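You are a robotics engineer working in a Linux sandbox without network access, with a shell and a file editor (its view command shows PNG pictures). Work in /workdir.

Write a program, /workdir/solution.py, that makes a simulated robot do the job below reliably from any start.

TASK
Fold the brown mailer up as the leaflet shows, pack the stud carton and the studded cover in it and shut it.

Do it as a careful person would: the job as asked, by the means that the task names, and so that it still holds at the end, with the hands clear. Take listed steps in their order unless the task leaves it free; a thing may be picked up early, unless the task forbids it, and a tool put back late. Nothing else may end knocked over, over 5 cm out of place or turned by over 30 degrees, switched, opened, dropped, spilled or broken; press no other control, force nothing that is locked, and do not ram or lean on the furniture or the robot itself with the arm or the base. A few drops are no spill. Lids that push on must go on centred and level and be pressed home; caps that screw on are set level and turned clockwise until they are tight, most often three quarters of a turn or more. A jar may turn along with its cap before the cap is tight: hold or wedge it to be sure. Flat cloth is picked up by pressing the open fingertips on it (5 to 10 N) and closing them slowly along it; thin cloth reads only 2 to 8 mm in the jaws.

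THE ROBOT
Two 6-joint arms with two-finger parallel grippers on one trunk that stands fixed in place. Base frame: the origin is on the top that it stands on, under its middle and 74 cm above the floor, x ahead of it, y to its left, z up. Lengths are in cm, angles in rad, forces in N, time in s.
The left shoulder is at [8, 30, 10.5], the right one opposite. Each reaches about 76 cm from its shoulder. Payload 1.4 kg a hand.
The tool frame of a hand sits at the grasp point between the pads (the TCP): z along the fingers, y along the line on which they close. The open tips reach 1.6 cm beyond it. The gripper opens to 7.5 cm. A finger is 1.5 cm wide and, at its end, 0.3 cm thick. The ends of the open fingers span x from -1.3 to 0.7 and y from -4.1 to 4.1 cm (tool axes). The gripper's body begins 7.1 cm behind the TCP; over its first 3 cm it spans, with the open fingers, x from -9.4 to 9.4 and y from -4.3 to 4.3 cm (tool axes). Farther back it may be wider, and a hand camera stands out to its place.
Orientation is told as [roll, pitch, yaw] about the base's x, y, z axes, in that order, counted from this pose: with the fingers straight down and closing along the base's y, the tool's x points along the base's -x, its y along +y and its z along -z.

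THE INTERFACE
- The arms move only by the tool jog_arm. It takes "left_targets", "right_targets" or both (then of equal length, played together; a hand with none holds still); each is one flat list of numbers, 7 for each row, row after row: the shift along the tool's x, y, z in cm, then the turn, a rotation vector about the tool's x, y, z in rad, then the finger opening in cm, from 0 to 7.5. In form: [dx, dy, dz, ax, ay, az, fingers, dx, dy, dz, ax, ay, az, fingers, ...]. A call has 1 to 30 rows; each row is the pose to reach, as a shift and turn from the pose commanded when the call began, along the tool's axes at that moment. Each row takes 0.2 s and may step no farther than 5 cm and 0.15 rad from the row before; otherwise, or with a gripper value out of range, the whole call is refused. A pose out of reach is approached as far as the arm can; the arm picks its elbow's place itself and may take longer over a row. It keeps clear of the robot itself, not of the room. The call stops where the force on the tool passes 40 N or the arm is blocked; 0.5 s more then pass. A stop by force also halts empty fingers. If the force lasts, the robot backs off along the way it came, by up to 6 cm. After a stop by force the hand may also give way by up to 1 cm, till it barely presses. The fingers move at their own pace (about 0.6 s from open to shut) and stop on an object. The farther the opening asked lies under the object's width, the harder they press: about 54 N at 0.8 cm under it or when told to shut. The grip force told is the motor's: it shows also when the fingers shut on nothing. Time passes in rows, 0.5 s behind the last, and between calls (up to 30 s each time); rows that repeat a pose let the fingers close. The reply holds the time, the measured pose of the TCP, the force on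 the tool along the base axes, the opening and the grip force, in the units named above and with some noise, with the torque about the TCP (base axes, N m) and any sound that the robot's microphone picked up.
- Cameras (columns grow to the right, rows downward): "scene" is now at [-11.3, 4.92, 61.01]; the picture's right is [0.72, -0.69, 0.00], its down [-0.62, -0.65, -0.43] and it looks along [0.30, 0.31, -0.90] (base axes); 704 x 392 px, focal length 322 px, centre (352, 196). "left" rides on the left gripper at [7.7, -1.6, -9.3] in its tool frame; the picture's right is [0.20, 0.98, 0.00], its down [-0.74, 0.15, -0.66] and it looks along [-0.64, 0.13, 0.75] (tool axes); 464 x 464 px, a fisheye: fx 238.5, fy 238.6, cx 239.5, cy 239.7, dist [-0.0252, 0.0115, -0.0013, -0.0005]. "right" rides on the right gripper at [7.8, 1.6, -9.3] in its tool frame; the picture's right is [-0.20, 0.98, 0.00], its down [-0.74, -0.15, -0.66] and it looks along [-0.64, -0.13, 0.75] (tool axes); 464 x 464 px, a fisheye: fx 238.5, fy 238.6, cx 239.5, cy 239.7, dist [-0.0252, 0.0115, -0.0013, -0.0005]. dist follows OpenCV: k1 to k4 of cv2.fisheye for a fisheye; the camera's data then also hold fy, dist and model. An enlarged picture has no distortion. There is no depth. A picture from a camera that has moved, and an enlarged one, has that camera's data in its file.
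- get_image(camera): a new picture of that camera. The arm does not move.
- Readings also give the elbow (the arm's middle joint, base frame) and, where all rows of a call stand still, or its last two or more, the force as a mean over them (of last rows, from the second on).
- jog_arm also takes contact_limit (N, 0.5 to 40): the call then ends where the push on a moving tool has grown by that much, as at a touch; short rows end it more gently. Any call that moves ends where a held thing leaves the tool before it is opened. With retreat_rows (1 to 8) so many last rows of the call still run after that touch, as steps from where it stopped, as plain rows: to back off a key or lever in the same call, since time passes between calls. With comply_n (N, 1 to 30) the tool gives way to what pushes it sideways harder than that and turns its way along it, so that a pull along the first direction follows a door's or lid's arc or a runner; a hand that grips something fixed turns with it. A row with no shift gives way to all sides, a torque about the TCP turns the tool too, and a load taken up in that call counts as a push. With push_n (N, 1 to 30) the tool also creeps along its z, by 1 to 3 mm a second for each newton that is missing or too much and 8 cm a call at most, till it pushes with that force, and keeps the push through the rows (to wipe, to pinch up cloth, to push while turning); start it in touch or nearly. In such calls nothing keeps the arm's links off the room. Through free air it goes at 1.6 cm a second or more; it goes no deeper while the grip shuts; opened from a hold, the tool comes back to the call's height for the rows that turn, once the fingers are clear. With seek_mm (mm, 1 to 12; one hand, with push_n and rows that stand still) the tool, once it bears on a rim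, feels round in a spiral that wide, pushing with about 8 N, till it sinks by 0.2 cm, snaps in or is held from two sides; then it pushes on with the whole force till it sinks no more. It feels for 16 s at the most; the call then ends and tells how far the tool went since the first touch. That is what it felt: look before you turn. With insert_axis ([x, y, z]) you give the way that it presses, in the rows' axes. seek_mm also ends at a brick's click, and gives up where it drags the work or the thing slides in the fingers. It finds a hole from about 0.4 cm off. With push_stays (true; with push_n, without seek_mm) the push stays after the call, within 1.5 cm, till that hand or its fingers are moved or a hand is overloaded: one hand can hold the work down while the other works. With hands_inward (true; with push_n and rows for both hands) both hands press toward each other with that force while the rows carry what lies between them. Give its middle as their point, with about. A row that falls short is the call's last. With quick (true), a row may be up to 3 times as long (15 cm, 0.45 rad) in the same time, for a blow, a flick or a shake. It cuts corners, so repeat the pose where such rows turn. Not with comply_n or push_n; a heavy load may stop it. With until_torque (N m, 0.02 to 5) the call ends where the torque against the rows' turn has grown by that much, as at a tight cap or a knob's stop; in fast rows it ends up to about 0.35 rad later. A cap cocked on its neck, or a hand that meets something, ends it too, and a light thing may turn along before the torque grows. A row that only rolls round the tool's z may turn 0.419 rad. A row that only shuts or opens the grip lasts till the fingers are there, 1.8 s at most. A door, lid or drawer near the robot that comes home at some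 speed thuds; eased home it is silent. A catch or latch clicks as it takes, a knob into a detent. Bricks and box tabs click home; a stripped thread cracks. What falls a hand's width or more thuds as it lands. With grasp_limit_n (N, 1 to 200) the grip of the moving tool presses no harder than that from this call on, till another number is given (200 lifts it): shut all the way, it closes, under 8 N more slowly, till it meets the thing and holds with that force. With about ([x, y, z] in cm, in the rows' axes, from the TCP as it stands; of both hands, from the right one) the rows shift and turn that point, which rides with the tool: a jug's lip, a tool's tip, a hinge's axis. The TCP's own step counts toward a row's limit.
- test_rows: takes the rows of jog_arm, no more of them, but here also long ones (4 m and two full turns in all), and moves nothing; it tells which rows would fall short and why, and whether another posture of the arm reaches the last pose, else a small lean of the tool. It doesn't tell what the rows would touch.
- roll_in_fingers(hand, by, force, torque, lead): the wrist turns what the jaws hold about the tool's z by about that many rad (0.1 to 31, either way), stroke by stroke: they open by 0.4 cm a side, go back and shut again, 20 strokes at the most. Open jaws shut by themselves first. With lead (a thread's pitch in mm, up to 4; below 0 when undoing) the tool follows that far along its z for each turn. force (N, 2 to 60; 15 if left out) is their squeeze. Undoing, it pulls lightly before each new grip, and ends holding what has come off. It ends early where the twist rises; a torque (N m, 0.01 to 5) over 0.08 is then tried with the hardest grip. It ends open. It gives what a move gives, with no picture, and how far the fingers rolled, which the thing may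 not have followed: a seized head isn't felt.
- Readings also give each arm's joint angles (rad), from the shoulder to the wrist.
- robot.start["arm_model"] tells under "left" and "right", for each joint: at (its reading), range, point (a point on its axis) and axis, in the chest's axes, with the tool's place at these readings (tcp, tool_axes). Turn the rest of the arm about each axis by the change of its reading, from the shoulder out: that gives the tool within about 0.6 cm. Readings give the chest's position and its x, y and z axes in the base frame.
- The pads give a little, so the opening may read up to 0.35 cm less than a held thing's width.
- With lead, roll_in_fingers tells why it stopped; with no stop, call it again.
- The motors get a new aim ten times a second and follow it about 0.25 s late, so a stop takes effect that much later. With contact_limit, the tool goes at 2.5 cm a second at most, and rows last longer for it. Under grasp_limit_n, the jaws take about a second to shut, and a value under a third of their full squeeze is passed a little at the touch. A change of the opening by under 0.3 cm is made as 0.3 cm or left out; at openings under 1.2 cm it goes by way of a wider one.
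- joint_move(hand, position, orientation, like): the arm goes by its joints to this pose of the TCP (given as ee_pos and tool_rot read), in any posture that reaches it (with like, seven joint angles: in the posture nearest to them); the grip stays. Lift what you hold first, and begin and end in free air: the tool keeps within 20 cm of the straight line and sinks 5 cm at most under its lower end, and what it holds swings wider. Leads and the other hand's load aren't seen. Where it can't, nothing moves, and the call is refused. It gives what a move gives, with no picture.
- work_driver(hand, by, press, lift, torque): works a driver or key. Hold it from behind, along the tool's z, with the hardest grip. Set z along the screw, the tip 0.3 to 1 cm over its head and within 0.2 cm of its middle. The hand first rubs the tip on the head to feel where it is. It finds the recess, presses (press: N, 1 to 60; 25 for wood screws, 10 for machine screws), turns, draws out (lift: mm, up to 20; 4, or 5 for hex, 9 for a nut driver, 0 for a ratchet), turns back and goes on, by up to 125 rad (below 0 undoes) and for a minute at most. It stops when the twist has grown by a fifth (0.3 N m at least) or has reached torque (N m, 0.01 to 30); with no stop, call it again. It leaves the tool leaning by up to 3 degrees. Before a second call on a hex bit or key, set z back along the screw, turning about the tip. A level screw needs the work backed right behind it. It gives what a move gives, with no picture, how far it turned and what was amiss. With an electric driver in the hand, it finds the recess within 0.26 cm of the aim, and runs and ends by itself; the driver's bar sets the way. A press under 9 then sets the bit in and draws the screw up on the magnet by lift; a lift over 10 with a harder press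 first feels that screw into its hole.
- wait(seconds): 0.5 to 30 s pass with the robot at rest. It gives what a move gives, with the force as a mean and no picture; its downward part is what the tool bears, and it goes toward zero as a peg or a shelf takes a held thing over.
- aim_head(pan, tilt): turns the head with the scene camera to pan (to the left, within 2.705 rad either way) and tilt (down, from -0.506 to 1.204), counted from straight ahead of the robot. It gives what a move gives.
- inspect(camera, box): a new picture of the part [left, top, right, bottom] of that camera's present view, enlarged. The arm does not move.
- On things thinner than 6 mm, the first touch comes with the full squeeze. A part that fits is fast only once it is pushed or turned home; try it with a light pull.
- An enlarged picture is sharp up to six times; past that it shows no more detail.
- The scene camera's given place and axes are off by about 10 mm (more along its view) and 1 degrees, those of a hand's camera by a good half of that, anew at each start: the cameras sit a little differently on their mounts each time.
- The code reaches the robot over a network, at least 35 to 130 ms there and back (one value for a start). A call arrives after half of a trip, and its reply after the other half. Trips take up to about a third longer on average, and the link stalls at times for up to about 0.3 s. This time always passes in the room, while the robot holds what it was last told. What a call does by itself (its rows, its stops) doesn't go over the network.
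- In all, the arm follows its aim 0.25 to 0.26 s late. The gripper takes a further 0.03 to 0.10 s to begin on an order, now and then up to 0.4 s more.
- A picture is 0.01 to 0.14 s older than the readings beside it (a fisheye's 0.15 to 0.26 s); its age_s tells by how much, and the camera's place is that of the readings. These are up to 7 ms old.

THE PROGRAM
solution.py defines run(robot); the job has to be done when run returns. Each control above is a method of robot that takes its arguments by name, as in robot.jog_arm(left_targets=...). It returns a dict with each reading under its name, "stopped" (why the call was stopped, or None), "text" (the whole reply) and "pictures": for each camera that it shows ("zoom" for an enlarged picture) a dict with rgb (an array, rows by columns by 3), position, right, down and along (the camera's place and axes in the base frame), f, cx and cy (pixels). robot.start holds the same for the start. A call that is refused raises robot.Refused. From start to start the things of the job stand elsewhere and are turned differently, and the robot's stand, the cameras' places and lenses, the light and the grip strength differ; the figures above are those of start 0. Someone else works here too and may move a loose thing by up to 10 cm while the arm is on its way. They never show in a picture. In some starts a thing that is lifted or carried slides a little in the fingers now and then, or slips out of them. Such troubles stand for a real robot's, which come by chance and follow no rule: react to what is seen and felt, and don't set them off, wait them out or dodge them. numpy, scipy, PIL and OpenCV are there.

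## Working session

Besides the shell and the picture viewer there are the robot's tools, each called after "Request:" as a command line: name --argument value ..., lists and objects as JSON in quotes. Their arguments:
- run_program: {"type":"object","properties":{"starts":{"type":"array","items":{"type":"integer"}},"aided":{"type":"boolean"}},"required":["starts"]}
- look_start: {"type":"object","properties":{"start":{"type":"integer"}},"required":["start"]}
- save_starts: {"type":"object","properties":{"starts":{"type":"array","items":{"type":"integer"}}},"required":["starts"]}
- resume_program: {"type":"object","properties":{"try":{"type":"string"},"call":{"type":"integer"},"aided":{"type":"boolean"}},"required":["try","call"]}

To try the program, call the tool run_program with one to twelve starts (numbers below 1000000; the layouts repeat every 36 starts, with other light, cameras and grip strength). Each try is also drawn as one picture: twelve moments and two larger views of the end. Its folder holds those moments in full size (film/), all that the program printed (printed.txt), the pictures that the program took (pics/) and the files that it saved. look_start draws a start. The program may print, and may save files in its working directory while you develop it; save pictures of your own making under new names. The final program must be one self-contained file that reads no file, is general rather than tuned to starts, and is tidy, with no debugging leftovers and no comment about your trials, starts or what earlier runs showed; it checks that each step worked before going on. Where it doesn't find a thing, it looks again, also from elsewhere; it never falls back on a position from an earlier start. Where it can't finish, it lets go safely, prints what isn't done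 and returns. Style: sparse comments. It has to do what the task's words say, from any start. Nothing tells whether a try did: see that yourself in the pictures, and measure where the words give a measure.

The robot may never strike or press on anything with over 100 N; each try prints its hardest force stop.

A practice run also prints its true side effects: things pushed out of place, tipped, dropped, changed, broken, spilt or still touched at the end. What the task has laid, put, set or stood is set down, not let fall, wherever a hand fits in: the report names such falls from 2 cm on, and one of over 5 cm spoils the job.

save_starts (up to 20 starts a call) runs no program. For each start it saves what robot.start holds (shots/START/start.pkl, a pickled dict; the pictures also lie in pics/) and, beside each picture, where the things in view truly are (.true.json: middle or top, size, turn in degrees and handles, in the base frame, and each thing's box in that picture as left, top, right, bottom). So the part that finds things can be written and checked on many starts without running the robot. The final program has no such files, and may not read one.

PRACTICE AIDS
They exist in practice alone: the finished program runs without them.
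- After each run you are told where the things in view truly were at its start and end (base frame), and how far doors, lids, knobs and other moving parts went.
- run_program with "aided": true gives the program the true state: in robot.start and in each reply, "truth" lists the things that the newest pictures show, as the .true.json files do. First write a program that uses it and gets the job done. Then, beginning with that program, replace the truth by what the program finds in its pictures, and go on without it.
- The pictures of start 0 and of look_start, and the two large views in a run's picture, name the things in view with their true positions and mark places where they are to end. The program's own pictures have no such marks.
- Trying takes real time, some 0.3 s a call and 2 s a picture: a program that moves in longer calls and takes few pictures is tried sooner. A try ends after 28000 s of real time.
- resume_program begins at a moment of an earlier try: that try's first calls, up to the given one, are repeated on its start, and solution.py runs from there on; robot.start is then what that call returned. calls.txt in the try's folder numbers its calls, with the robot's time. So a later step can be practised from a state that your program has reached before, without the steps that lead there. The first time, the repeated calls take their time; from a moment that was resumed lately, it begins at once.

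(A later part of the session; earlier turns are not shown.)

Request:
run_program --starts '[1]' --aided true

```text
start 1: the program ran to its end; ended at 10 s after 13 calls; force stops 0; side effects: none; picture: runs/004_start1/film.png
truly, at the start (base frame, cm): brown mailer middle [22.3, -21.3, 0.2], turned 79.0 degrees; stud carton middle [30.4, 9.0, 1.0], turned -151.0 degrees; brown mailer inside top [21.9, -21.3, 0.3], turned 79.0 degrees; studded cover middle [22.8, 29.6, 0.9], turned 40.0 degrees; brown mailer front wall middle [31.3, -23.1, 0.2], turned to 0.0 degrees (shut 90.0, open 0.0); brown mailer left front ear middle [28.6, -36.1, 0.2], turned to -0.0 degrees (shut 90.0, open 0.0); brown mailer right front ear middle [33.7, -10.1, 0.2], turned to -0.0 degrees (shut 90.0, open 0.0); brown mailer left outer wall middle [19.6, -35.0, 0.2], turned to 0.0 degrees (shut 90.0, open 0.0); brown mailer left wall top middle [19.0, -38.3, 0.2], turned to 0.0 degrees (shut 90.0, open 0.0); brown mailer left inner wall middle [18.3, -41.6, 0.2], turned to 0.0 degrees (shut 90.0, open 0.0); brown mailer right outer wall middle [24.9, -7.7, 0.2], turned to 0.0 degrees (shut 90.0, open 0.0); brown mailer back wall middle [13.2, -19.6, 0.2], turned to -0.0 degrees (shut 90.0, open 0.0); brown mailer right wall top middle [25.6, -4.4, 0.2], turned to 0.0 degrees (shut 90.0, open 0.0); brown mailer right inner wall middle [26.2, -1.1, 0.2], turned to 0.0 degrees (shut 90.0, open 0.0); brown mailer right back ear middle [15.9, -6.6, 0.2], turned to 0.0 degrees (shut 90.0, open 0.0); brown mailer lid middle [4.4, -17.8, 0.2], turned to -0.0 degrees (shut 90.0, open 0.0)
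truly, at the end (base frame, cm): brown mailer middle [22.3, -21.3, 0.2], turned 79.0 degrees; stud carton middle [30.4, 9.0, 1.0], turned -151.0 degrees; brown mailer inside top [21.9, -21.3, 0.3], turned 79.0 degrees; studded cover middle [22.8, 29.6, 0.9], turned 40.0 degrees; brown mailer front wall middle [31.3, -23.1, 0.2], turned to 0.0 degrees (shut 90.0, open 0.0); brown mailer left front ear middle [28.6, -36.1, 0.2], turned to -0.0 degrees (shut 90.0, open 0.0); brown mailer right front ear middle [33.7, -10.1, 0.2], turned to -0.0 degrees (shut 90.0, open 0.0); brown mailer left outer wall middle [19.6, -35.0, 0.2], turned to 0.0 degrees (shut 90.0, open 0.0); brown mailer left wall top middle [19.0, -38.3, 0.2], turned to 0.0 degrees (shut 90.0, open 0.0); brown mailer left inner wall middle [18.3, -41.6, 0.2], turned to 0.0 degrees (shut 90.0, open 0.0); brown mailer right outer wall middle [24.9, -7.7, 0.2], turned to 0.0 degrees (shut 90.0, open 0.0); brown mailer back wall middle [13.2, -19.6, 0.2], turned to -0.0 degrees (shut 90.0, open 0.0); brown mailer right wall top middle [25.6, -4.4, 0.2], turned to 0.0 degrees (shut 90.0, open 0.0); brown mailer right inner wall middle [26.2, -1.1, 0.2], turned to 0.0 degrees (shut 90.0, open 0.0); brown mailer right back ear middle [15.9, -6.6, 0.2], turned to 0.0 degrees (shut 90.0, open 0.0); brown mailer lid middle [4.4, -17.8, 0.2], turned to -0.0 degrees (shut 90.0, open 0.0)
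truly, parts that move: brown mailer front wall turns from 90 (shut) to 0 (open) degrees: 0 at the start, 0 to 0 on the way, 0 at the end; brown mailer left front ear turns from 90 (shut) to 0 (open) degrees: -0 at the start, -0 to -0 on the way, -0 at the end; brown mailer right front ear turns from 90 (shut) to 0 (open) degrees: -0 at the start, -0 to -0 on the way, -0 at the end; brown mailer left outer wall turns from 90 (shut) to 0 (open) degrees: 0 at the start, 0 to 0 on the way, 0 at the end; brown mailer left wall top turns from 90 (shut) to 0 (open) degrees: 0 at the start, 0 to 0 on the way, 0 at the end; brown mailer left inner wall turns from 90 (shut) to 0 (open) degrees: 0 at the start, 0 to 0 on the way, 0 at the end; brown mailer right outer wall turns from 90 (shut) to 0 (open) degrees: 0 at the start, 0 to 0 on the way, 0 at the end; brown mailer back wall turns from 90 (shut) to 0 (open) degrees: -0 at the start, -0 to -0 on the way, -0 at the end
yaw": 79.0}, {"name": "studded cover", "centre": [22.8, 29.6, 0.9], "size": [7.8, 5.4, 1.8], "yaw": 40.0, "tilt": 0, "foot_top_z": [0.0, 1.8]}, {"name": "brown mailer front wall", "centre": [31.3, -23.1, 0.2], "moves": "turns", "axis": [-0.19, -0.98, 0.0], "pivot": [28.3, -22.5, 0.2], "now": 0.0, "shut_open": [90.0, 0.0]}, {"name": "brown mailer left front ear", "centre": [28.6, -36.1, 0.2], "handles": [[27.8, -38.2, 0.2]], "moves": "turns", "axis": [-0.98, 0.19, 0.0], "pivot": [29.4, -33.4, 0.2], "now": -0.0, "shut_open": [90.0, 0.0]}, {"name": "brown mailer right front ear", "centre": [33.7, -10.1, 0.2], "handles": [[33.7, -7.8, 0.2]], "moves": "turns", "axis": [0.98, -0.19, 0.0], "pivot": [33.4, -12.8, 0.2], "now": -0.0, "shut_open": [90.0, 0.0]}, {"name": "brown mailer left outer wall", "centre": [19.6,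 -35.0, 0.2], "moves": "turns", "axis": [-0.98, 0.19, 0.0], "pivot": [20.2, -32.0, 0.2], "now": 0.0, "shut_open": [90.0, 0.0]}, {"name": "brown mailer left wall top", "centre": [19.0, -38.3, 0.2], "moves": "turns", "axis": [-0.98, 0.19, 0.0], "pivot": [19.0, -38.0, 0.2], "now": 0.0, "shut_open": [90.0, 0.0]}, {"name": "brown mailer left inner wall", "centre": [18.3, -41.6, 0.2], "handles": [[17.9, -43.8, 0.2]], "moves": "turns", "axis": [-0.98, 0.19, 0.0], "pivot": [18.9, -38.6, 0.2], "now": 0.0, "shut_open": [90.0, 0.0]}, {"name": "brown mailer right outer wall", "centre": [24.9, -7.7, 0.2], "moves": "turns", "axis": [0.98, -0.19, 0.0], "pivot": [24.3, -10.7, 0.2], "now": 0.0, "shut_open": [90.0, 0.0]}, {"name": "brown mailer back wall", "centre": [13.2, -19.6, 0.2], "moves": "turns", "axis": [0.19, 0.98, 0.0], "pivot": [16.2, -20.2, 0.2], "now": -0.0, "shut_open": [90.0, 0.0]}, {"name": "brown mailer right wall top", "centre": [25.6, -4.4, 0.2], "moves": "turns", "axis": [0.98, -0.19, 0.0], "pivot": [25.5, -4.7, 0.2], "now": 0.0, "shut_open": [90.0, 0.0]}, {"name": "brown mailer right inner wall", "centre": [26.2, -1.1, 0.2], "handles": [[26.6, 1.1, 0.2]], "moves": "turns", "axis": [0.98, -0.19, 0.0], "pivot": [25.6, -4.1, 0.2], "now": 0.0, "shut_open": [90.0, 0.0]}, {"name": "brown mailer right back ear", "centre": [15.9, -6.6, 0.2], "handles": [[16.7, -4.5, 0.2]], "moves": "turns", "axis": [0.98, -0.19, 0.0], "pivot": [15.2, -9.3, 0.2], "now": 0.0, "shut_open": [90.0, 0.0]}, {"name": "brown mailer lid", "centre": [4.4, -17.8, 0.2], "moves": "turns", "axis": [0.19, 0.98, 0.0], "pivot": [10.2, -19.0, 0.2], "now": -0.0, "shut_open": [90.0, 0.0]}]
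taken
```

```bash
cd /workdir; ls -R runs/004_start1; cut -c1-400 runs/004_start1/printed.txt | head -80; cat runs/004_start1/calls.txt
```

```text
runs/004_start1:
calls.txt
film
film.png
pics
printed.txt
solution.py

runs/004_start1/film:
00_0s.png
01_0s.png
02_2s.png
03_2s.png
04_4s.png
05_4s.png
06_8s.png
07_8s.png
08_9s.png
09_9s.png
10_10s.png
11_10s.png

runs/004_start1/pics:
000_left.json
000_left.png
000_right.json
000_right.png
000_scene.json
000_scene.png
002_scene.json
002_scene.png
004_scene.json
004_scene.png
006_zoom.json
006_zoom.png
007_zoom.json
007_zoom.png
008_zoom.json
008_zoom.png
010_scene.json
010_scene.png
011_zoom.json
011_zoom.png
013_scene.json
013_scene.png
/workdir/runs/004_start1 3.13.15 (main, Aug  5 2026, 12:25:43) [GCC 15.3.0]
['Refused', 'start']
time: 2.2
left_ee_pos: [39.72, 29.52, 12.71]
left_tool_rot: [-0.007, 0.005, 0.002]
left_ft_force: [0.2, -0.6, -0.2]
left_moment: [0.02, 0.0, -0.01]
left_opening: 7.5
left_finger_force: 0.0
left_joint angles: [0.009, 0.435, 0.0, 1.285, 1.426, 1.564, 0.01]
left_elbow: [19.09, 29.91, 34.39]
right_ee_pos: [39.28, -29.61, 12.59]
right_tool_rot: [0.007, 0.031, -0.002]
right_ft_force: [-0.6, 0.0, -0.2]
right_moment: [0.02, 0.0, 0.06]
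right_opening: 7.5
right_finger_force: 0.0
right_joint angles: [0.007, 0.442, 0.0, 1.286, 1.445, 1.564, 0.009]
right_elbow: [19.32, -29.89, 34.42]
chest position: [-0.0, -0.0, 10.51]
chest axes: [[1.0, 0.0, 0.0], [0.0, 1.0, 0.0], [0.0, 0.0, 1.0]]
head pan, tilt: [-1.799, 1.201] dict_keys([])
[{"name": "brown mailer", "centre": [22.3, -21.3, 0.2], "size": [21.6, 12.3, 0.3], "yaw": 79.0, "tilt": 0, "foot_top_z": [0.0, 0.3]}, {"name": "stud carton", "centre": [30.4, 9.0, 1.0], "size": [8.5, 5.0, 2.0], "yaw": -151.0, "tilt": 0, "foot_top_z": [0.0, 2.0]}, {"name": "brown mailer inside", "top": [21.9, -21.3, 0.3], "size": [17.2, 9.6], "yaw": 79.0}, {"name": "studded cover", "centre": [22.8,
time: 3.8
left_ee_pos: [39.72, 29.52, 12.71]
left_tool_rot: [-0.007, 0.005, 0.002]
left_ft_force: [-0.6, 0.0, 0.3]
left_moment: [-0.02, -0.02, -0.02]
left_opening: 7.5
left_finger_force: 0.0
left_joint angles: [0.009, 0.435, 0.0, 1.285, 1.426, 1.564, 0.01]
left_elbow: [19.09, 29.91, 34.39]
right_ee_pos: [39.28, -29.61, 12.59]
right_tool_rot: [0.007, 0.031, -0.002]
right_ft_force: [-0.4, -0.2, -0.3]
right_moment: [0.04, 0.0, -0.03]
right_opening: 7.5
right_finger_force: 0.1
right_joint angles: [0.007, 0.442, 0.0, 1.286, 1.445, 1.564, 0.009]
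right_elbow: [19.32, -29.89, 34.42]
chest position: [-0.0, -0.0, 10.51]
chest axes: [[1.0, 0.0, 0.0], [0.0, 1.0, 0.0], [0.0, 0.0, 1.0]]
head pan, tilt: [-2.299, 1.0] dict_keys([])
[{"name": "brown mailer", "centre": [22.3, -21.3, 0.2], "size": [21.6, 12.3, 0.3], "yaw": 79.0, "tilt": 0, "foot_top_z": [0.0, 0.3]}, {"name": "stud carton", "centre": [30.4, 9.0, 1.0], "size": [8.5, 5.0, 2.0], "yaw": -151.0, "tilt": 0, "foot_top_z": [0.0, 2.0]}, {"name": "studded cover", "centre": [22.8, 29.6, 0.9], "size": [7.8, 5.4, 1.8], "yaw": 40.0, "tilt": 0, "foot_top_z": [0.0, 1.8]}, {"nam
{'position': array([-17.58,  -6.82,  61.17]), 'right': array([-0.9742,  0.2257,  0.    ]), 'down': array([ 0.2011,  0.8681, -0.4539]), 'along': array([-0.1024, -0.4421, -0.8911]), 'f': 299.2, 'cx': 352.0, 'cy': 196.0, 'age_s': 0.071} (392, 704, 3)
{'position': array([-17.58,  -6.82,  61.17]), 'right': array([-0.9742,  0.2257,  0.    ]), 'down': array([ 0.2011,  0.8681, -0.4539]), 'along': array([-0.1024, -0.4421, -0.8911]), 'f': 733.2, 'cx': 234.4, 'cy': 382.2, 'age_s': 0.081} (392, 704, 3)
{'position': array([-17.58,  -6.82,  61.17]), 'right': array([-0.9742,  0.2257,  0.    ]), 'down': array([ 0.2011,  0.8681, -0.4539]), 'along': array([-0.1024, -0.4421, -0.8911]), 'f': 484.7, 'cx': 233.8, 'cy': 74.5, 'age_s': 0.09} (392, 704, 3)
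[{"name": "brown mailer", "centre": [22.3, -21.3, 0.2], "size": [21.6, 12.3, 0.3], "yaw": 79.0, "tilt": 0, "foot_top_z": [0.0, 0.3]}, {"name": "stud carton", "centre": [30.4, 9.0, 1.0], "size": [8.5, 5.0, 2.0], "yaw": -151.0, "tilt": 0, "foot_top_z": [0.0, 2.0]}, {"name": "brown mailer inside", "top": [21.9, -21.3, 0.3], "size": [17.2, 9.6], "yaw": 79.0}, {"name": "studded cover", "centre": [22.8,
taken
1 2.2 s aim_head
2 2.3 s get_image
3 3.8 s aim_head
4 3.9 s get_image
5 5.3 s aim_head
6 5.5 s inspect
7 5.7 s inspect
8 5.8 s inspect
9 7.7 s aim_head
10 7.8 s get_image
11 7.9 s inspect
12 9.4 s aim_head
13 9.5 s get_image
```

View /workdir/runs/004_start1/film.png

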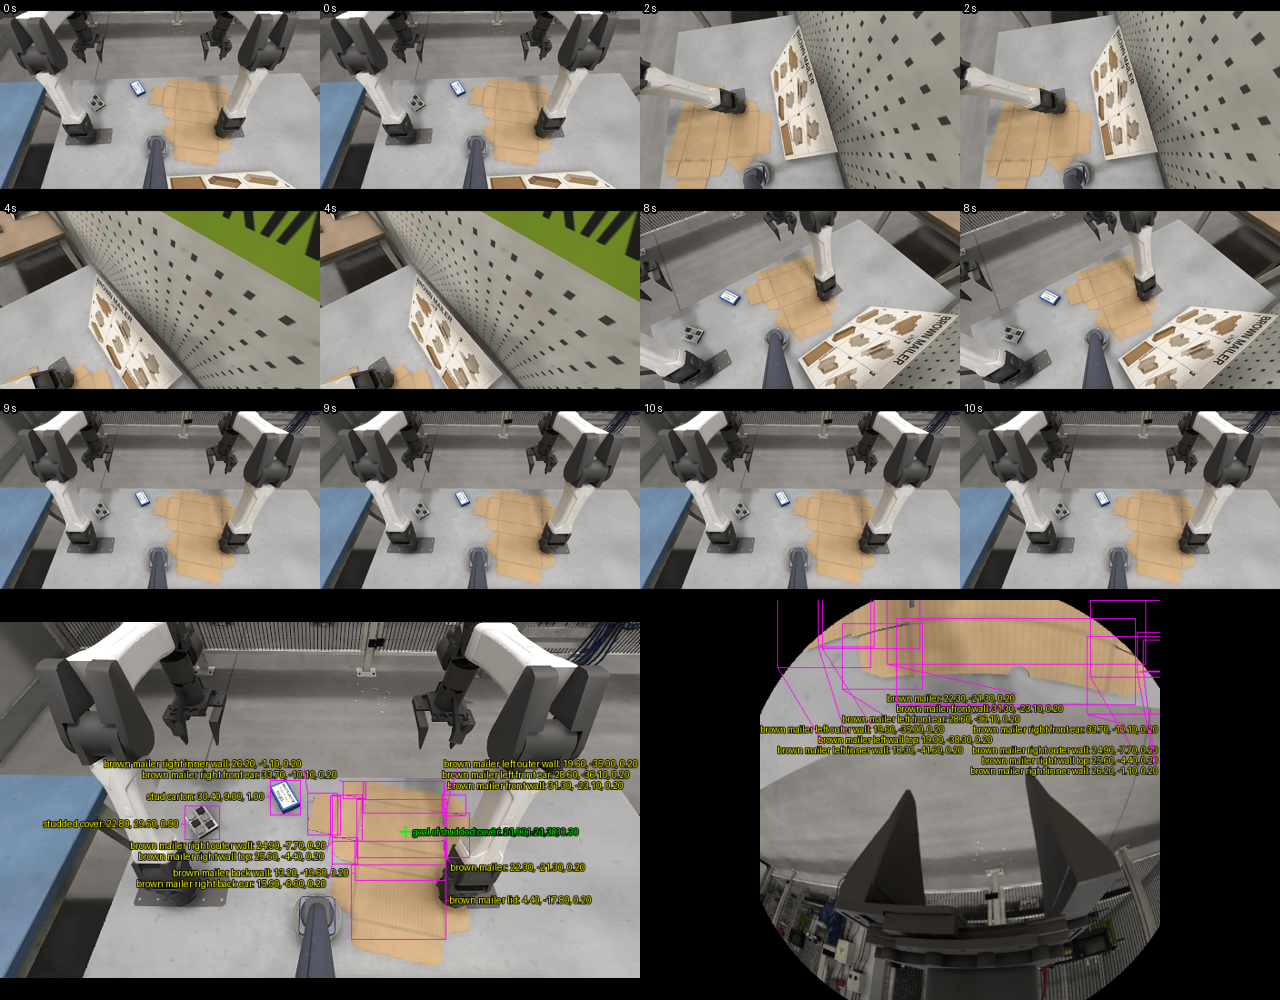

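```bash
cd /workdir; cat > solution.py <<'E'
import numpy as np, os, sys, json
def run(robot):
    r=robot.aim_head(pan=-2.7,tilt=1.2)
    r=robot.get_image(camera='scene')
    r=robot.aim_head(pan=-0.6,tilt=1.2)
    r=robot.get_image(camera='scene')
    for x in range(330,700,120):
        for y in range(170,390,70):
            r=robot.inspect(camera='scene',box=[x,y,min(704,x+140),min(392,y+78)])
    T={t['name']:t for t in r['truth']}
    r=robot.aim_head(pan=-1.5,tilt=1.2)
    r=robot.get_image(camera='scene')
    T.update({t['name']:t for t in r['truth']})
    json.dump(T,open('T.json','w'))
E
```

```text
(no output)
```

Request:
run_program --starts '[5]' --aided true

```text
start 5: the program ran to its end; ended at 8 s after 22 calls; force stops 0; side effects: none; picture: runs/005_start5/film.png
truly, at the start (base frame, cm): brown mailer middle [26.8, -17.3, 0.2], turned 60.0 degrees; stud carton middle [22.3, 13.2, 1.0], turned -66.0 degrees; brown mailer inside top [26.5, -17.1, 0.3], turned 60.0 degrees; studded cover middle [34.4, 15.8, 0.9], turned -45.0 degrees; brown mailer front wall middle [34.7, -21.9, 0.2], turned to 0.0 degrees (shut 90.0, open 0.0); brown mailer left front ear middle [28.0, -33.3, 0.2], turned to -0.0 degrees (shut 90.0, open 0.0); brown mailer right front ear middle [41.3, -10.4, 0.2], turned to -0.0 degrees (shut 90.0, open 0.0); brown mailer left outer wall middle [19.8, -29.3, 0.2], turned to 0.0 degrees (shut 90.0, open 0.0); brown mailer left wall top middle [18.1, -32.2, 0.2], turned to 0.0 degrees (shut 90.0, open 0.0); brown mailer left inner wall middle [16.4, -35.1, 0.2], turned to 0.0 degrees (shut 90.0, open 0.0); brown mailer right outer wall middle [33.8, -5.3, 0.2], turned to 0.0 degrees (shut 90.0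, open 0.0); brown mailer back wall middle [18.9, -12.6, 0.2], turned to -0.0 degrees (shut 90.0, open 0.0); brown mailer right wall top middle [35.5, -2.4, 0.2], turned to 0.0 degrees (shut 90.0, open 0.0); brown mailer left back ear middle [12.3, -24.1, 0.2], turned to 0.0 degrees (shut 90.0, open 0.0); brown mailer right inner wall middle [37.2, 0.5, 0.2], turned to 0.0 degrees (shut 90.0, open 0.0); brown mailer right back ear middle [25.7, -1.3, 0.2], turned to 0.0 degrees (shut 90.0, open 0.0)
truly, at the end (base frame, cm): brown mailer middle [26.8, -17.3, 0.2], turned 60.0 degrees; stud carton middle [22.3, 13.2, 1.0], turned -66.0 degrees; brown mailer inside top [26.5, -17.1, 0.3], turned 60.0 degrees; studded cover middle [34.4, 15.8, 0.9], turned -45.0 degrees; brown mailer front wall middle [34.7, -21.9, 0.2], turned to 0.0 degrees (shut 90.0, open 0.0); brown mailer left front ear middle [28.0, -33.3, 0.2], turned to -0.0 degrees (shut 90.0, open 0.0); brown mailer right front ear middle [41.3, -10.4, 0.2], turned to -0.0 degrees (shut 90.0, open 0.0); brown mailer left outer wall middle [19.8, -29.3, 0.2], turned to 0.0 degrees (shut 90.0, open 0.0); brown mailer left wall top middle [18.1, -32.2, 0.2], turned to 0.0 degrees (shut 90.0, open 0.0); brown mailer left inner wall middle [16.4, -35.1, 0.2], turned to 0.0 degrees (shut 90.0, open 0.0); brown mailer right outer wall middle [33.8, -5.3, 0.2], turned to 0.0 degrees (shut 90.0, open 0.0); brown mailer back wall middle [18.9, -12.6, 0.2], turned to -0.0 degrees (shut 90.0, open 0.0); brown mailer right wall top middle [35.5, -2.4, 0.2], turned to 0.0 degrees (shut 90.0, open 0.0); brown mailer left back ear middle [12.3, -24.1, 0.2], turned to 0.0 degrees (shut 90.0, open 0.0); brown mailer right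 inner wall middle [37.2, 0.5, 0.2], turned to 0.0 degrees (shut 90.0, open 0.0); brown mailer right back ear middle [25.7, -1.3, 0.2], turned to 0.0 degrees (shut 90.0, open 0.0)
truly, parts that move: brown mailer front wall turns from 90 (shut) to 0 (open) degrees: 0 at the start, 0 to 0 on the way, 0 at the end; brown mailer left front ear turns from 90 (shut) to 0 (open) degrees: -0 at the start, -0 to -0 on the way, -0 at the end; brown mailer right front ear turns from 90 (shut) to 0 (open) degrees: -0 at the start, -0 to -0 on the way, -0 at the end; brown mailer left outer wall turns from 90 (shut) to 0 (open) degrees: 0 at the start, 0 to 0 on the way, 0 at the end; brown mailer left wall top turns from 90 (shut) to 0 (open) degrees: 0 at the start, 0 to 0 on the way, 0 at the end; brown mailer left inner wall turns from 90 (shut) to 0 (open) degrees: 0 at the start, 0 to 0 on the way, 0 at the end; brown mailer right outer wall turns from 90 (shut) to 0 (open) degrees: 0 at the start, 0 to 0 on the way, 0 at the end; brown mailer back wall turns from 90 (shut) to 0 (open) degrees: -0 at the start, -0 to -0 on the way, -0 at the end
```

```bash
cd /workdir; cat > dev/rect.py <<'E'
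import json, cv2, numpy as np, glob
def load(f):
    c=json.load(open(f[:-4]+'.json')); c['bgr']=cv2.imread(f); c['rgb']=c['bgr'][...,::-1].copy()
    for k in ['position','right','down','along']: c[k]=np.array(c[k])
    return c
def proj(c,P):
    d=np.asarray(P,float)-c['position']
    x,y,z=d@c['right'],d@c['down'],d@c['along']
    if c.get('model')=='fisheye':
        r=np.hypot(x,y); th=np.arctan2(r,z); k=c['dist']
        td=th*(1+k[0]*th**2+k[1]*th**4+k[2]*th**6+k[3]*th**8)
        s=td/np.maximum(r,1e-9)
        return np.stack([c['cx']+c['f']*x*s,c['cy']+c['fy']*y*s],-1)
    z=np.maximum(z,1e-3)
    return np.stack([c['cx']+c['f']*x/z,c['cy']+c['f']*y/z],-1)
def rect(cams,o,u,v,W,H,res):
    a,b=np.meshgrid(np.arange(int(W/res))*res,np.arange(int(H/res))*res)
    P=np.array(o)+a[...,None]*np.array(u)+b[...,None]*np.array(v)
    out=np.zeros(a.shape+(3,),np.uint8)
    for c in cams:
        q=(proj(c,P)-0.5).astype(np.float32)
        im=cv2.remap(c['bgr'],q[...,0],q[...,1],cv2.INTER_LINEAR)
        h,w=c['bgr'].shape[:2]
        m=(q[...,0]>0)&(q[...,0]<w-1)&(q[...,1]>0)&(q[...,1]<h-1)
        out[m]=im[m]
    return out
E
python3 - <<'E'
import sys; sys.path.insert(0,'dev')
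from rect import *
T=json.load(open('runs/005_start5/T.json'))
print(T.keys()); print(T.get('leaflet'))
cams=[load('runs/005_start5/pics/004_scene.png')]+[load(f) for f in sorted(glob.glob('runs/005_start5/pics/*zoom.png'))]
v=np.array([19.3,0,-26.5]);v/=np.linalg.norm(v)
cv2.imwrite('viz/a.png',rect(cams,[-22,-58,28],[0,1,0],v,60,38,0.035))
E
```

```text
dict_keys(['brown mailer', 'stud carton', 'brown mailer inside', 'studded cover', 'brown mailer front wall', 'brown mailer left front ear', 'brown mailer right front ear', 'brown mailer left outer wall', 'brown mailer left wall top', 'brown mailer left inner wall', 'brown mailer right outer wall', 'brown mailer back wall', 'brown mailer right wall top', 'brown mailer left back ear', 'brown mailer right inner wall', 'brown mailer right back ear'])
None
```

View /workdir/viz/a.png

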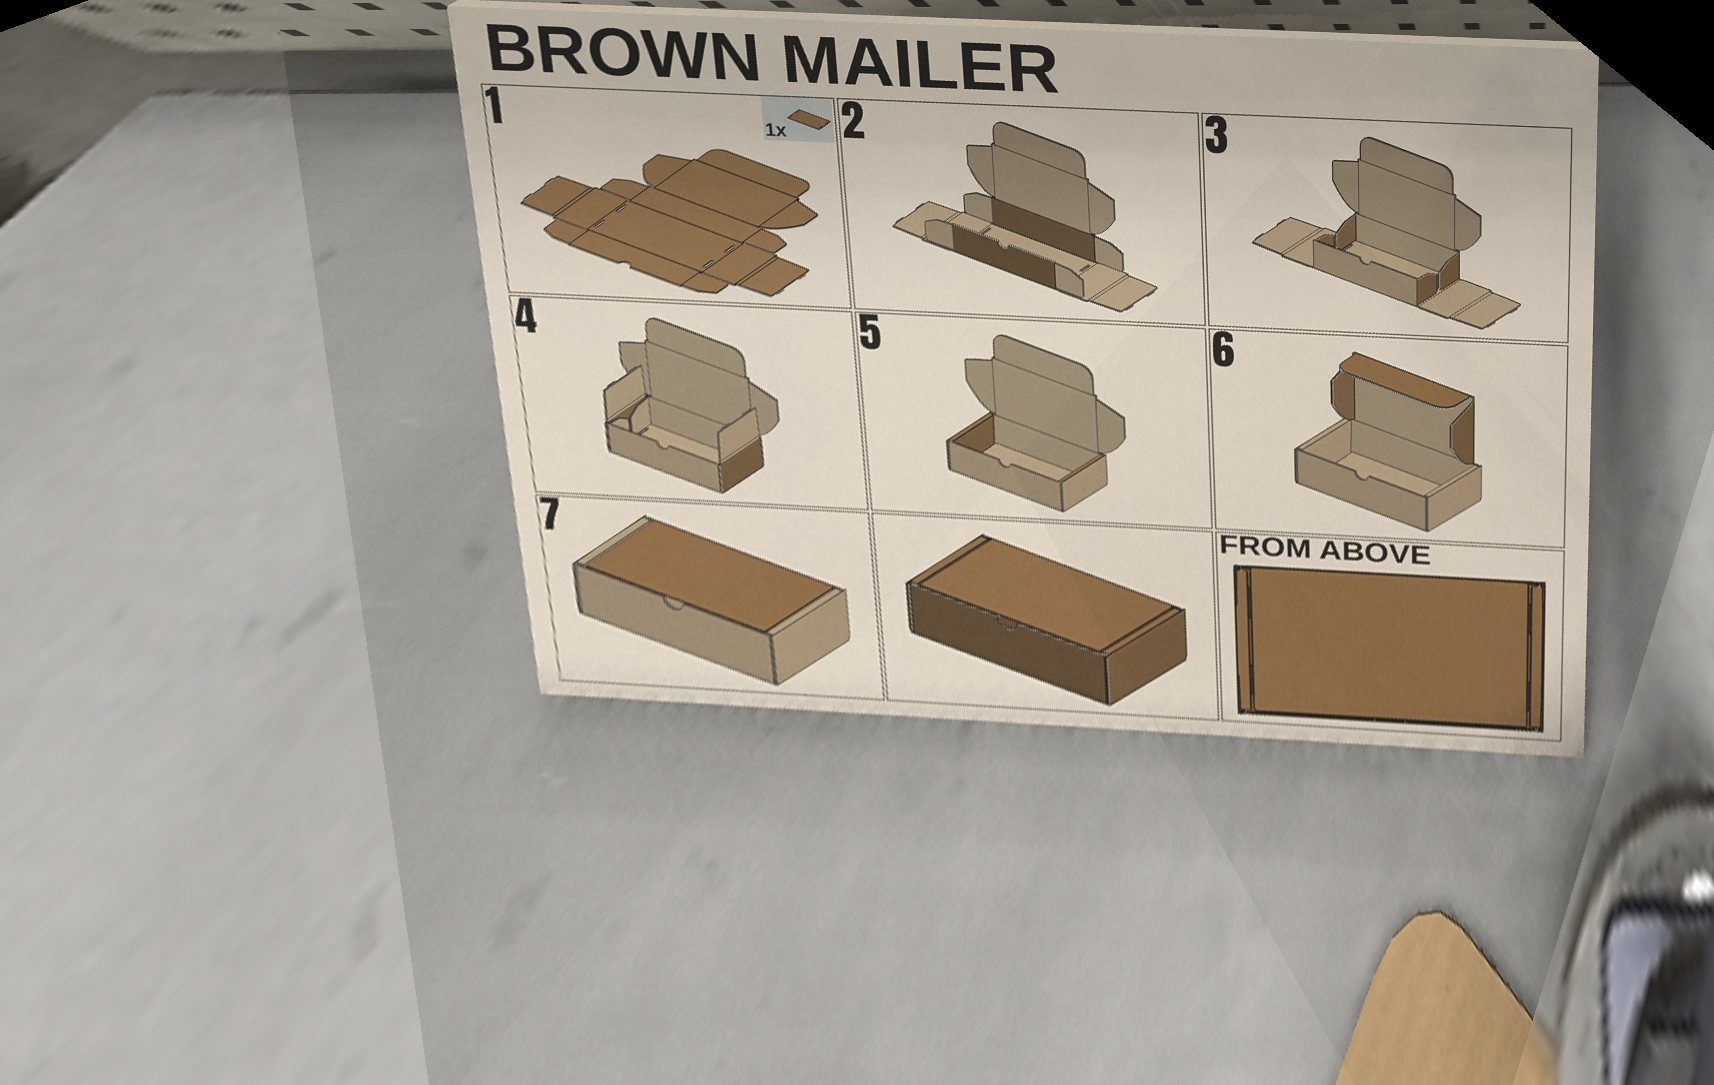

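```bash
cd /workdir; cat > solution.py <<'E'
import numpy as np, os, sys, json
def run(robot):
    T={}
    r=robot.joint_move(hand='right',position=[20,-60,20],orientation=[0,0,-1.0])
    print(r['text'])
    r=robot.aim_head(pan=-0.6,tilt=1.2)
    r=robot.get_image(camera='scene')
    T.update({t['name']:t for t in r['truth']})
    for x in range(230,470,110):
        for y in range(90,330,60):
            r=robot.inspect(camera='scene',box=[x,y,min(704,x+125),min(392,y+70)])
            T.update({t['name']:t for t in r['truth']})
    json.dump(T,open('T.json','w'))
E
```

```text
(no output)
```

Request:
run_program --starts '[5]' --aided true

```text
start 5: the program crashed; ended at 0 s after 1 calls; force stops 0; side effects: none; picture: runs/006_start5/film.png
truly, at the start (base frame, cm): brown mailer middle [26.8, -17.3, 0.2], turned 60.0 degrees; stud carton middle [22.3, 13.2, 1.0], turned -66.0 degrees; brown mailer inside top [26.5, -17.1, 0.3], turned 60.0 degrees; studded cover middle [34.4, 15.8, 0.9], turned -45.0 degrees; brown mailer front wall middle [34.7, -21.9, 0.2], turned to 0.0 degrees (shut 90.0, open 0.0); brown mailer left front ear middle [28.0, -33.3, 0.2], turned to -0.0 degrees (shut 90.0, open 0.0); brown mailer right front ear middle [41.3, -10.4, 0.2], turned to -0.0 degrees (shut 90.0, open 0.0); brown mailer left outer wall middle [19.8, -29.3, 0.2], turned to 0.0 degrees (shut 90.0, open 0.0); brown mailer left wall top middle [18.1, -32.2, 0.2], turned to 0.0 degrees (shut 90.0, open 0.0); brown mailer left inner wall middle [16.4, -35.1, 0.2], turned to 0.0 degrees (shut 90.0, open 0.0); brown mailer right outer wall middle [33.8, -5.3, 0.2], turned to 0.0 degrees (shut 90.0, open 0.0); brown mailer back wall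 middle [18.9, -12.6, 0.2], turned to -0.0 degrees (shut 90.0, open 0.0); brown mailer right wall top middle [35.5, -2.4, 0.2], turned to 0.0 degrees (shut 90.0, open 0.0); brown mailer left back ear middle [12.3, -24.1, 0.2], turned to 0.0 degrees (shut 90.0, open 0.0); brown mailer right inner wall middle [37.2, 0.5, 0.2], turned to 0.0 degrees (shut 90.0, open 0.0); brown mailer right back ear middle [25.7, -1.3, 0.2], turned to 0.0 degrees (shut 90.0, open 0.0)
truly, at the end (base frame, cm): brown mailer middle [26.8, -17.3, 0.2], turned 60.0 degrees; stud carton middle [22.3, 13.2, 1.0], turned -66.0 degrees; brown mailer inside top [26.5, -17.1, 0.3], turned 60.0 degrees; studded cover middle [34.4, 15.8, 0.9], turned -45.0 degrees; brown mailer front wall middle [34.7, -21.9, 0.2], turned to 0.0 degrees (shut 90.0, open 0.0); brown mailer left front ear middle [28.0, -33.3, 0.2], turned to -0.0 degrees (shut 90.0, open 0.0); brown mailer right front ear middle [41.3, -10.4, 0.2], turned to -0.0 degrees (shut 90.0, open 0.0); brown mailer left outer wall middle [19.8, -29.3, 0.2], turned to 0.0 degrees (shut 90.0, open 0.0); brown mailer left wall top middle [18.1, -32.2, 0.2], turned to 0.0 degrees (shut 90.0, open 0.0); brown mailer left inner wall middle [16.4, -35.1, 0.2], turned to 0.0 degrees (shut 90.0, open 0.0); brown mailer right outer wall middle [33.8, -5.3, 0.2], turned to 0.0 degrees (shut 90.0, open 0.0); brown mailer back wall middle [18.9, -12.6, 0.2], turned to -0.0 degrees (shut 90.0, open 0.0); brown mailer right wall top middle [35.5, -2.4, 0.2], turned to 0.0 degrees (shut 90.0, open 0.0); brown mailer left back ear middle [12.3, -24.1, 0.2], turned to 0.0 degrees (shut 90.0, open 0.0); brown mailer right inner wall middle [37.2, 0.5, 0.2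], turned to 0.0 degrees (shut 90.0, open 0.0); brown mailer right back ear middle [25.7, -1.3, 0.2], turned to 0.0 degrees (shut 90.0, open 0.0)
truly, parts that move: brown mailer front wall turns from 90 (shut) to 0 (open) degrees: 0 at the start, 0 to 0 on the way, 0 at the end; brown mailer left front ear turns from 90 (shut) to 0 (open) degrees: -0 at the start, -0 to -0 on the way, -0 at the end; brown mailer right front ear turns from 90 (shut) to 0 (open) degrees: -0 at the start, -0 to -0 on the way, -0 at the end; brown mailer left outer wall turns from 90 (shut) to 0 (open) degrees: 0 at the start, 0 to 0 on the way, 0 at the end; brown mailer left wall top turns from 90 (shut) to 0 (open) degrees: 0 at the start, 0 to 0 on the way, 0 at the end; brown mailer left inner wall turns from 90 (shut) to 0 (open) degrees: 0 at the start, 0 to 0 on the way, 0 at the end; brown mailer right outer wall turns from 90 (shut) to 0 (open) degrees: 0 at the start, 0 to 0 on the way, 0 at the end; brown mailer back wall turns from 90 (shut) to 0 (open) degrees: -0 at the start, -0 to -0 on the way, -0 at the end
Traceback (most recent call last):
  File "solution.py", line 4, in run
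    r=robot.joint_move(hand='right',position=[20,-60,20],orientation=[0,0,-1.0])
Refused: it found no way there; nothing moved
```

```bash
cd /workdir; cat > dev/kin.py <<'E'
import numpy as np, pickle
from scipy.spatial.transform import Rotation as Rot
DOWN=np.diag([-1.,1,-1])
def rv(v): return Rot.from_rotvec(v).as_matrix()
def rpy2R(a): return Rot.from_euler('xyz',a).as_matrix()@DOWN
def R2rpy(R): return Rot.from_matrix(R@DOWN).as_euler('xyz')
def axrot(a,t):
    K=np.array([[0,-a[2],a[1]],[a[2],0,-a[0]],[-a[1],a[0],0]])
    return np.eye(3)+np.sin(t)*K+(1-np.cos(t))*K@K
class Kin:
    def __init__(s,m,chest=(0,0,10.51)):
        I=[0,1,3,4,5,6]
        s.at=np.array(m['at'])[I]; s.rng=np.array(m['range'])[I]
        s.pt=np.array(m['point'])[I]+chest; ax=np.array(m['axis'])[I]; s.ax=ax/np.linalg.norm(ax,axis=1)[:,None]
        s.tcp=np.array(m['tcp'])+chest; s.R=Rot.from_matrix(np.array(m['tool_axes']).T).as_matrix()
    def fk(s,q,full=False):
        R=np.eye(3);t=np.zeros(3);P=[];A=[]
        for i in range(6):
            P.append(R@s.pt[i]+t);A.append(R@s.ax[i])
            Ri=axrot(s.ax[i],q[i]-s.at[i])
            t=t+R@(s.pt[i]-Ri@s.pt[i]);R=R@Ri
        p=R@s.tcp+t
        if full: return p,R@s.R,np.array(P),np.array(A)
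        return p,R@s.R
    def ik(s,p,R,q=None,n=60):
        q=(s.at if q is None else q).copy()
        for _ in range(n):
            pp,RR,P,A=s.fk(q,True)
            e=np.r_[p-pp,20*Rot.from_matrix(R@RR.T).as_rotvec()]
            if np.linalg.norm(e)<0.01: break
            J=np.vstack([np.cross(A,pp-P).T,20*A.T])
            d=J.T@np.linalg.solve(J@J.T+2*np.eye(6),e)
            d*=min(1,0.4/np.abs(d).max())
            q=np.clip(q+d,s.rng[:,0],s.rng[:,1])
        return q,np.linalg.norm(e)
def std():
    s=pickle.load(open('/workdir/shots/0/start.pkl','rb'))
    return {h:Kin(s['arm_model'][h]) for h in ['left','right']}
E
python3 - <<'E'
import sys; sys.path.insert(0,'dev')
from kin import *
np.set_printoptions(precision=2,suppress=True,linewidth=200)
K=std()['left']
p,R,P,A=K.fk(np.array([0,0,np.pi/2,0,np.pi/2,0]),True);print(p,R,P,A)
for tilt in [-45,-30,0,20,45,70,90]:
    print('tilt outward',tilt)
    for z in [35,30,25,20,15,10,5,1]:
        s=''
        for r in range(6,72,2):
            q,e=K.ik(np.array([6+r,30,z]),rv([0,-np.radians(tilt),0])@DOWN)
            s+=' #' if e<0.1 else ' .'
        print('%3d'%z,s)
print('   ',''.join('%2d'%r if r%10==0 else '  ' for r in range(6,72,2)))
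import pickle
for i in range(36):
    s=pickle.load(open(f'shots/{i}/start.pkl','rb')); print(i,s['right_ee_pos'],s['right_tool_rot'],s['left_tool_rot'],s['chest position'],s['pictures']['scene']['f'],s['pictures']['left']['f'])
E
```

```text
[56.53 30.   38.52] [[-0.  0.  1.]
 [ 0.  1. -0.]
 [-1.  0. -0.]] [[ 6.   30.    6.42]
 [ 8.   30.   10.51]
 [ 8.   30.   36.92]
 [32.5  29.99 42.91]
 [39.89 30.   46.87]
 [43.43 30.   42.92]] [[ 0.  0. -1.]
 [-0.  1.  0.]
 [-0.  1.  0.]
 [-0.  1. -0.]
 [ 0. -0.  1.]
 [-1.  0.  0.]]
tilt outward -45
 35  . . . . . . . . . . . . . . . . . . . . . . . . . . . . . . . . .
 30  . . . . . . . . . . . . . . . . . . . . . . . . . . . . . . . . .
 25  . . . . . . . . . . . . . . . . . . . . . . . . . . . . . . . . .
 20  . . . . . . . . . . . . . . . . . . . . . . . . . . . . . . . . .
 15  . . . . . . . . . . . . . . . . . . . . . . . . . . . . . . . . .
 10  . . . . . . . . . . . . . . . . . . . . . . . . . . . . . . . . .
  5  # # # # # # . . . . . . . . . . . . . . . . . . . . . . . . . . .
  1  # # # # # # # # # . . . . . . . . . . . . . . . . . . . . . . . .
tilt outward -30
 35  . . . . . . . . . . . . . . . . . . . . . . . . . . . . . . . . .
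 30  . . . . . . . . . . . . . . . . . . . . . . . . . . . . . . . . .
 25  . . . . . . . . . . . . . . . . . . . . . . . . . . . . . . . . .
 20  . . . . . . . . . . . . . . . . . . . . . . . . . . . . . . . . .
 15  . . . . . . . . . . . . . . . . . . . . . . . . . . . . . . . . .
 10  # # # # # . . . . . . . . . . . . . . . . . . . . . . . . . . . .
  5  # # # # # # # # # # # . . . . . . . . . . . . . . . . . . . . . .
  1  # # # # # # # # # # # # # . . . . . . . . . . . . . . . . . . . .
tilt outward 0
 35  . . . . . . . . . . . . . . . . . . . . . . . . . . . . . . . . .
 30  . . . . . . . . . . . . . . . . . . . . . . . . . . . . . . . . .
 25  . . . . . . . . . . . . . . . . . . . . . . . . . . . . . . . . .
 20  . . . . . . . . . . . . . . . . . . . . . . . . . . . . . . . . .
 15  . . # # # # # # # # # # # # # . . . . . . . . . . . . . . . . . .
 10  # # # # # # # # # # # # # # # # # # . . . . . . . . . . . . . . .
  5  # # # # # # # # # # # # # # # # # # # # . . . . . . . . . . . . .
  1  # # # # # # # # # # # # # # # # # # # # # . . . . . . . . . . . .
tilt outward 20
 35  . . . . . . . . . . . . . . . . . . . . . . . . . . . . . . . . .
 30  . . . . . . . . . . . . . . . . . . . . . . . . . . . . . . . . .
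 25  . . . . . . . # # # # # # # # . . . . . . . . . . . . . . . . . .
 20  . . . # # # # # # # # # # # # # # # # # . . . . . . . . . . . . .
 15  # # # # # # # # # # # # # # # # # # # # # # . . . . . . . . . . .
 10  # # # # # # # # # # # # # # # # # # # # # # # # . . . . . . . . .
  5  # # # # # # # # # # # # # # # # # # # # # # # # # . . . . . . . .
  1  # # # # # # # # # # # # # # # # # # # # # # # # # . . . . . . . .
tilt outward 45
 35  . . . . . . # # # # # # # # # # # # . . . . . . . . . . . . . . .
 30  . . . # # # # # # # # # # # # # # # # # # # . . . . . . . . . . .
 25  . # # # # # # # # # # # # # # # # # # # # # # # # . . . . . . . .
 20  # # # # # # # # # # # # # # # # # # # # # # # # # # # . . . . . .
 15  # # # # # # # # # # # # # # # # # # # # # # # # # # # # . . . . .
 10  . # # # # # # # # # # # # # # # # # # # # # # # # # # # # . . . .
  5  . . . # # # # # # # # # # # # # # # # # # # # # # # # # # # . . .
  1  . . . . # # # # # # # # # # # # # # # # # # # # # # # # # # # . .
tilt outward 70
 35  # # # # # # # # # # # # # # # # # # # # # # # # # # # . . . . . .
 30  # # # # # # # # # # # # # # # # # # # # # # # # # # # # # . . . .
 25  # # # # # # # # # # # # # # # # # # # # # # # # # # # # # # # . .
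 20  . . . # # # # # # # # # # # # # # # # # # # # # # # # # # # # # #
 15  . . . . . . # # # # # # # # # # # # # # # # # # # # # # # # # # #
 10  . . . . . . . # # # # # # # # # # # # # # # # # # # # # # # # # #
  5  . . . . . . . . . . . . # # # # # # # # # # # # # # # # # # # # #
  1  . . . . . . . . . . . . . # # # # # # # # # # # # # # # # # # # #
tilt outward 90
 35  # # # # # # # # # # # # # # # # # # # # # # # # # # # # # # # # .
 30  . . # # # # # # # # # # # # # # # # # # # # # # # # # # # # # # #
 25  . . . . . . # # # # # # # # # # # # # # # # # # # # # # # # # # #
 20  . . . . . . . . # # # # # # # # # # # # # # # # # # # # # # # # #
 15  . . . . . . . . . # # # # # # # # # # # # # # # # # # # # # # # #
 10  . . . . . . . . . . . . . . # # # # # # # # # # # # # # # # # # #
  5  . . . . . . . . . . . . . . . . . . . . # # # # # # # # # # # # #
  1  . . . . . . . . . . . . . . . . . . . . . . . # # # # # # # # # #
        10        20        30        40        50        60        70
0 [39.7, -29.58, 12.42] [0.007, 0.016, -0.004] [-0.009, 0.009, 0.002] [0.01, -0.02, 10.51] 322.3 238.5
1 [39.29, -29.63, 12.59] [0.007, 0.031, -0.002] [-0.005, 0.005, 0.002] [-0.0, -0.0, 10.51] 299.2 238.5
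2 [39.73, -29.62, 12.4] [0.005, 0.016, 0.0] [-0.009, 0.003, 0.0] [0.0, 0.01, 10.49] 276.6 238.5
3 [39.66, -29.58, 12.42] [0.007, 0.018, 0.015] [0.002, 0.007, 0.0] [0.0, -0.0, 10.52] 321.1 238.5
4 [39.68, -29.58, 12.46] [0.007, 0.016, -0.004] [-0.007, 0.015, 0.0] [0.0, -0.0, 10.48] 296.6 238.5
5 [39.65, -29.58, 12.41] [0.006, 0.016, 0.002] [-0.008, 0.005, 0.0] [0.03, -0.0, 10.48] 271.0 238.5
6 [39.79, -29.6, 12.44] [0.007, 0.012, 0.016] [-0.005, 0.009, 0.0] [0.01, -0.02, 10.5] 324.0 238.5
7 [39.65, -29.57, 12.41] [0.007, 0.019, -0.002] [-0.008, 0.009, 0.0] [-0.01, 0.01, 10.5] 251.9 238.5
8 [39.62, -29.57, 12.43] [0.007, 0.019, -0.007] [-0.009, 0.007, 0.0] [-0.01, 0.01, 10.49] 292.2 238.5
9 [39.61, -29.56, 12.41] [0.007, 0.019, 0.002] [-0.008, 0.005, 0.002] [-0.01, -0.01, 10.51] 269.5 238.5
10 [39.78, -29.59, 12.44] [0.007, 0.014, 0.0] [0.009, 0.005, 0.004] [0.0, 0.01, 10.5] 250.7 238.5
11 [39.8, -29.57, 12.83] [0.007, 0.0, -0.001] [-0.007, 0.023, 0.002] [0.0, 0.01, 10.51] 265.0 238.5
12 [39.68, -29.53, 12.49] [0.009, 0.016, -0.004] [-0.005, 0.007, 0.002] [-0.0, -0.0, 10.5] 276.0 238.5
13 [39.73, -29.61, 12.47] [0.005, 0.014, 0.002] [0.011, 0.001, 0.0] [-0.01, -0.01, 10.49] 315.5 238.5
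14 [39.73, -29.57, 12.46] [0.007, 0.014, -0.002] [-0.008, 0.009, 0.002] [-0.0, -0.02, 10.5] 262.3 238.5
15 [39.69, -29.59, 12.41] [0.005, 0.018, -0.003] [-0.009, 0.007, 0.001] [-0.0, 0.01, 10.48] 251.5 238.5
16 [39.77, -29.56, 12.47] [0.007, 0.012, -0.002] [-0.005, 0.007, 0.0] [0.0, 0.0, 10.48] 324.3 238.5
17 [39.64, -29.6, 12.5] [0.007, 0.018, 0.007] [-0.005, 0.007, 0.002] [0.0, -0.01, 10.51] 245.1 238.5
18 [39.7, -29.59, 12.43] [0.004, 0.016, 0.0] [-0.007, 0.005, 0.001] [0.01, 0.01, 10.5] 259.6 238.5
19 [39.67, -29.57, 12.46] [0.007, 0.016, -0.003] [-0.005, 0.005, 0.002] [-0.01, 0.0, 10.49] 268.3 238.5
20 [39.67, -29.61, 12.43] [0.005, 0.018, -0.004] [-0.007, 0.004, -0.002] [0.01, 0.01, 10.51] 315.3 238.5
21 [39.79, -29.57, 12.41] [0.008, 0.012, -0.004] [0.007, 0.004, 0.002] [-0.0, 0.0, 10.48] 268.5 238.5
22 [39.75, -29.51, 12.43] [0.009, 0.014, -0.002] [-0.007, 0.011, -0.002] [-0.02, 0.01, 10.48] 285.7 238.5
23 [39.64, -29.58, 12.61] [0.007, 0.014, -0.004] [-0.007, 0.003, 0.0] [0.01, -0.02, 10.49] 243.2 238.5
24 [39.92, -29.6, 12.68] [0.004, 0.021, -0.003] [-0.009, 0.016, 0.0] [0.0, 0.02, 10.49] 298.9 238.5
25 [39.68, -29.56, 12.44] [0.009, 0.016, 0.0] [-0.007, 0.012, 0.0] [0.01, 0.0, 10.5] 296.7 238.5
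26 [39.84, -29.56, 12.39] [0.007, 0.012, -0.001] [-0.007, 0.0, 0.002] [0.0, -0.0, 10.5] 285.2 238.5
27 [39.83, -29.49, 12.42] [0.007, 0.012, 0.0] [-0.007, 0.022, 0.002] [-0.0, 0.02, 10.5] 298.6 238.5
28 [39.67, -29.54, 12.45] [0.007, 0.017, 0.0] [-0.005, 0.006, 0.002] [-0.0, -0.0, 10.51] 306.4 238.5
29 [39.69, -29.57, 12.47] [0.007, 0.017, -0.003] [-0.005, 0.007, 0.002] [0.0, -0.01, 10.51] 282.8 238.5
30 [39.65, -29.61, 12.43] [0.007, 0.017, -0.001] [-0.009, 0.003, 0.002] [0.01, -0.0, 10.5] 267.4 238.5
31 [39.67, -29.51, 12.49] [0.01, 0.016, -0.001] [-0.005, 0.003, 0.004] [0.0, 0.0, 10.5] 300.3 238.5
32 [39.67, -29.56, 12.46] [0.007, 0.016, -0.003] [-0.007, 0.005, 0.002] [0.01, 0.0, 10.51] 285.3 238.5
33 [39.7, -29.6, 12.46] [0.007, 0.014, 0.007] [-0.005, 0.007, 0.002] [0.01, 0.0, 10.5] 282.8 238.5
34 [39.67, -29.52, 12.43] [0.009, 0.018, -0.004] [-0.009, 0.009, 0.002] [-0.01, 0.0, 10.5] 289.3 238.5
35 [39.82, -29.59, 12.36] [0.005, 0.012, -0.002] [0.009, 0.007, 0.004] [-0.0, 0.0, 10.52] 308.9 238.5
```

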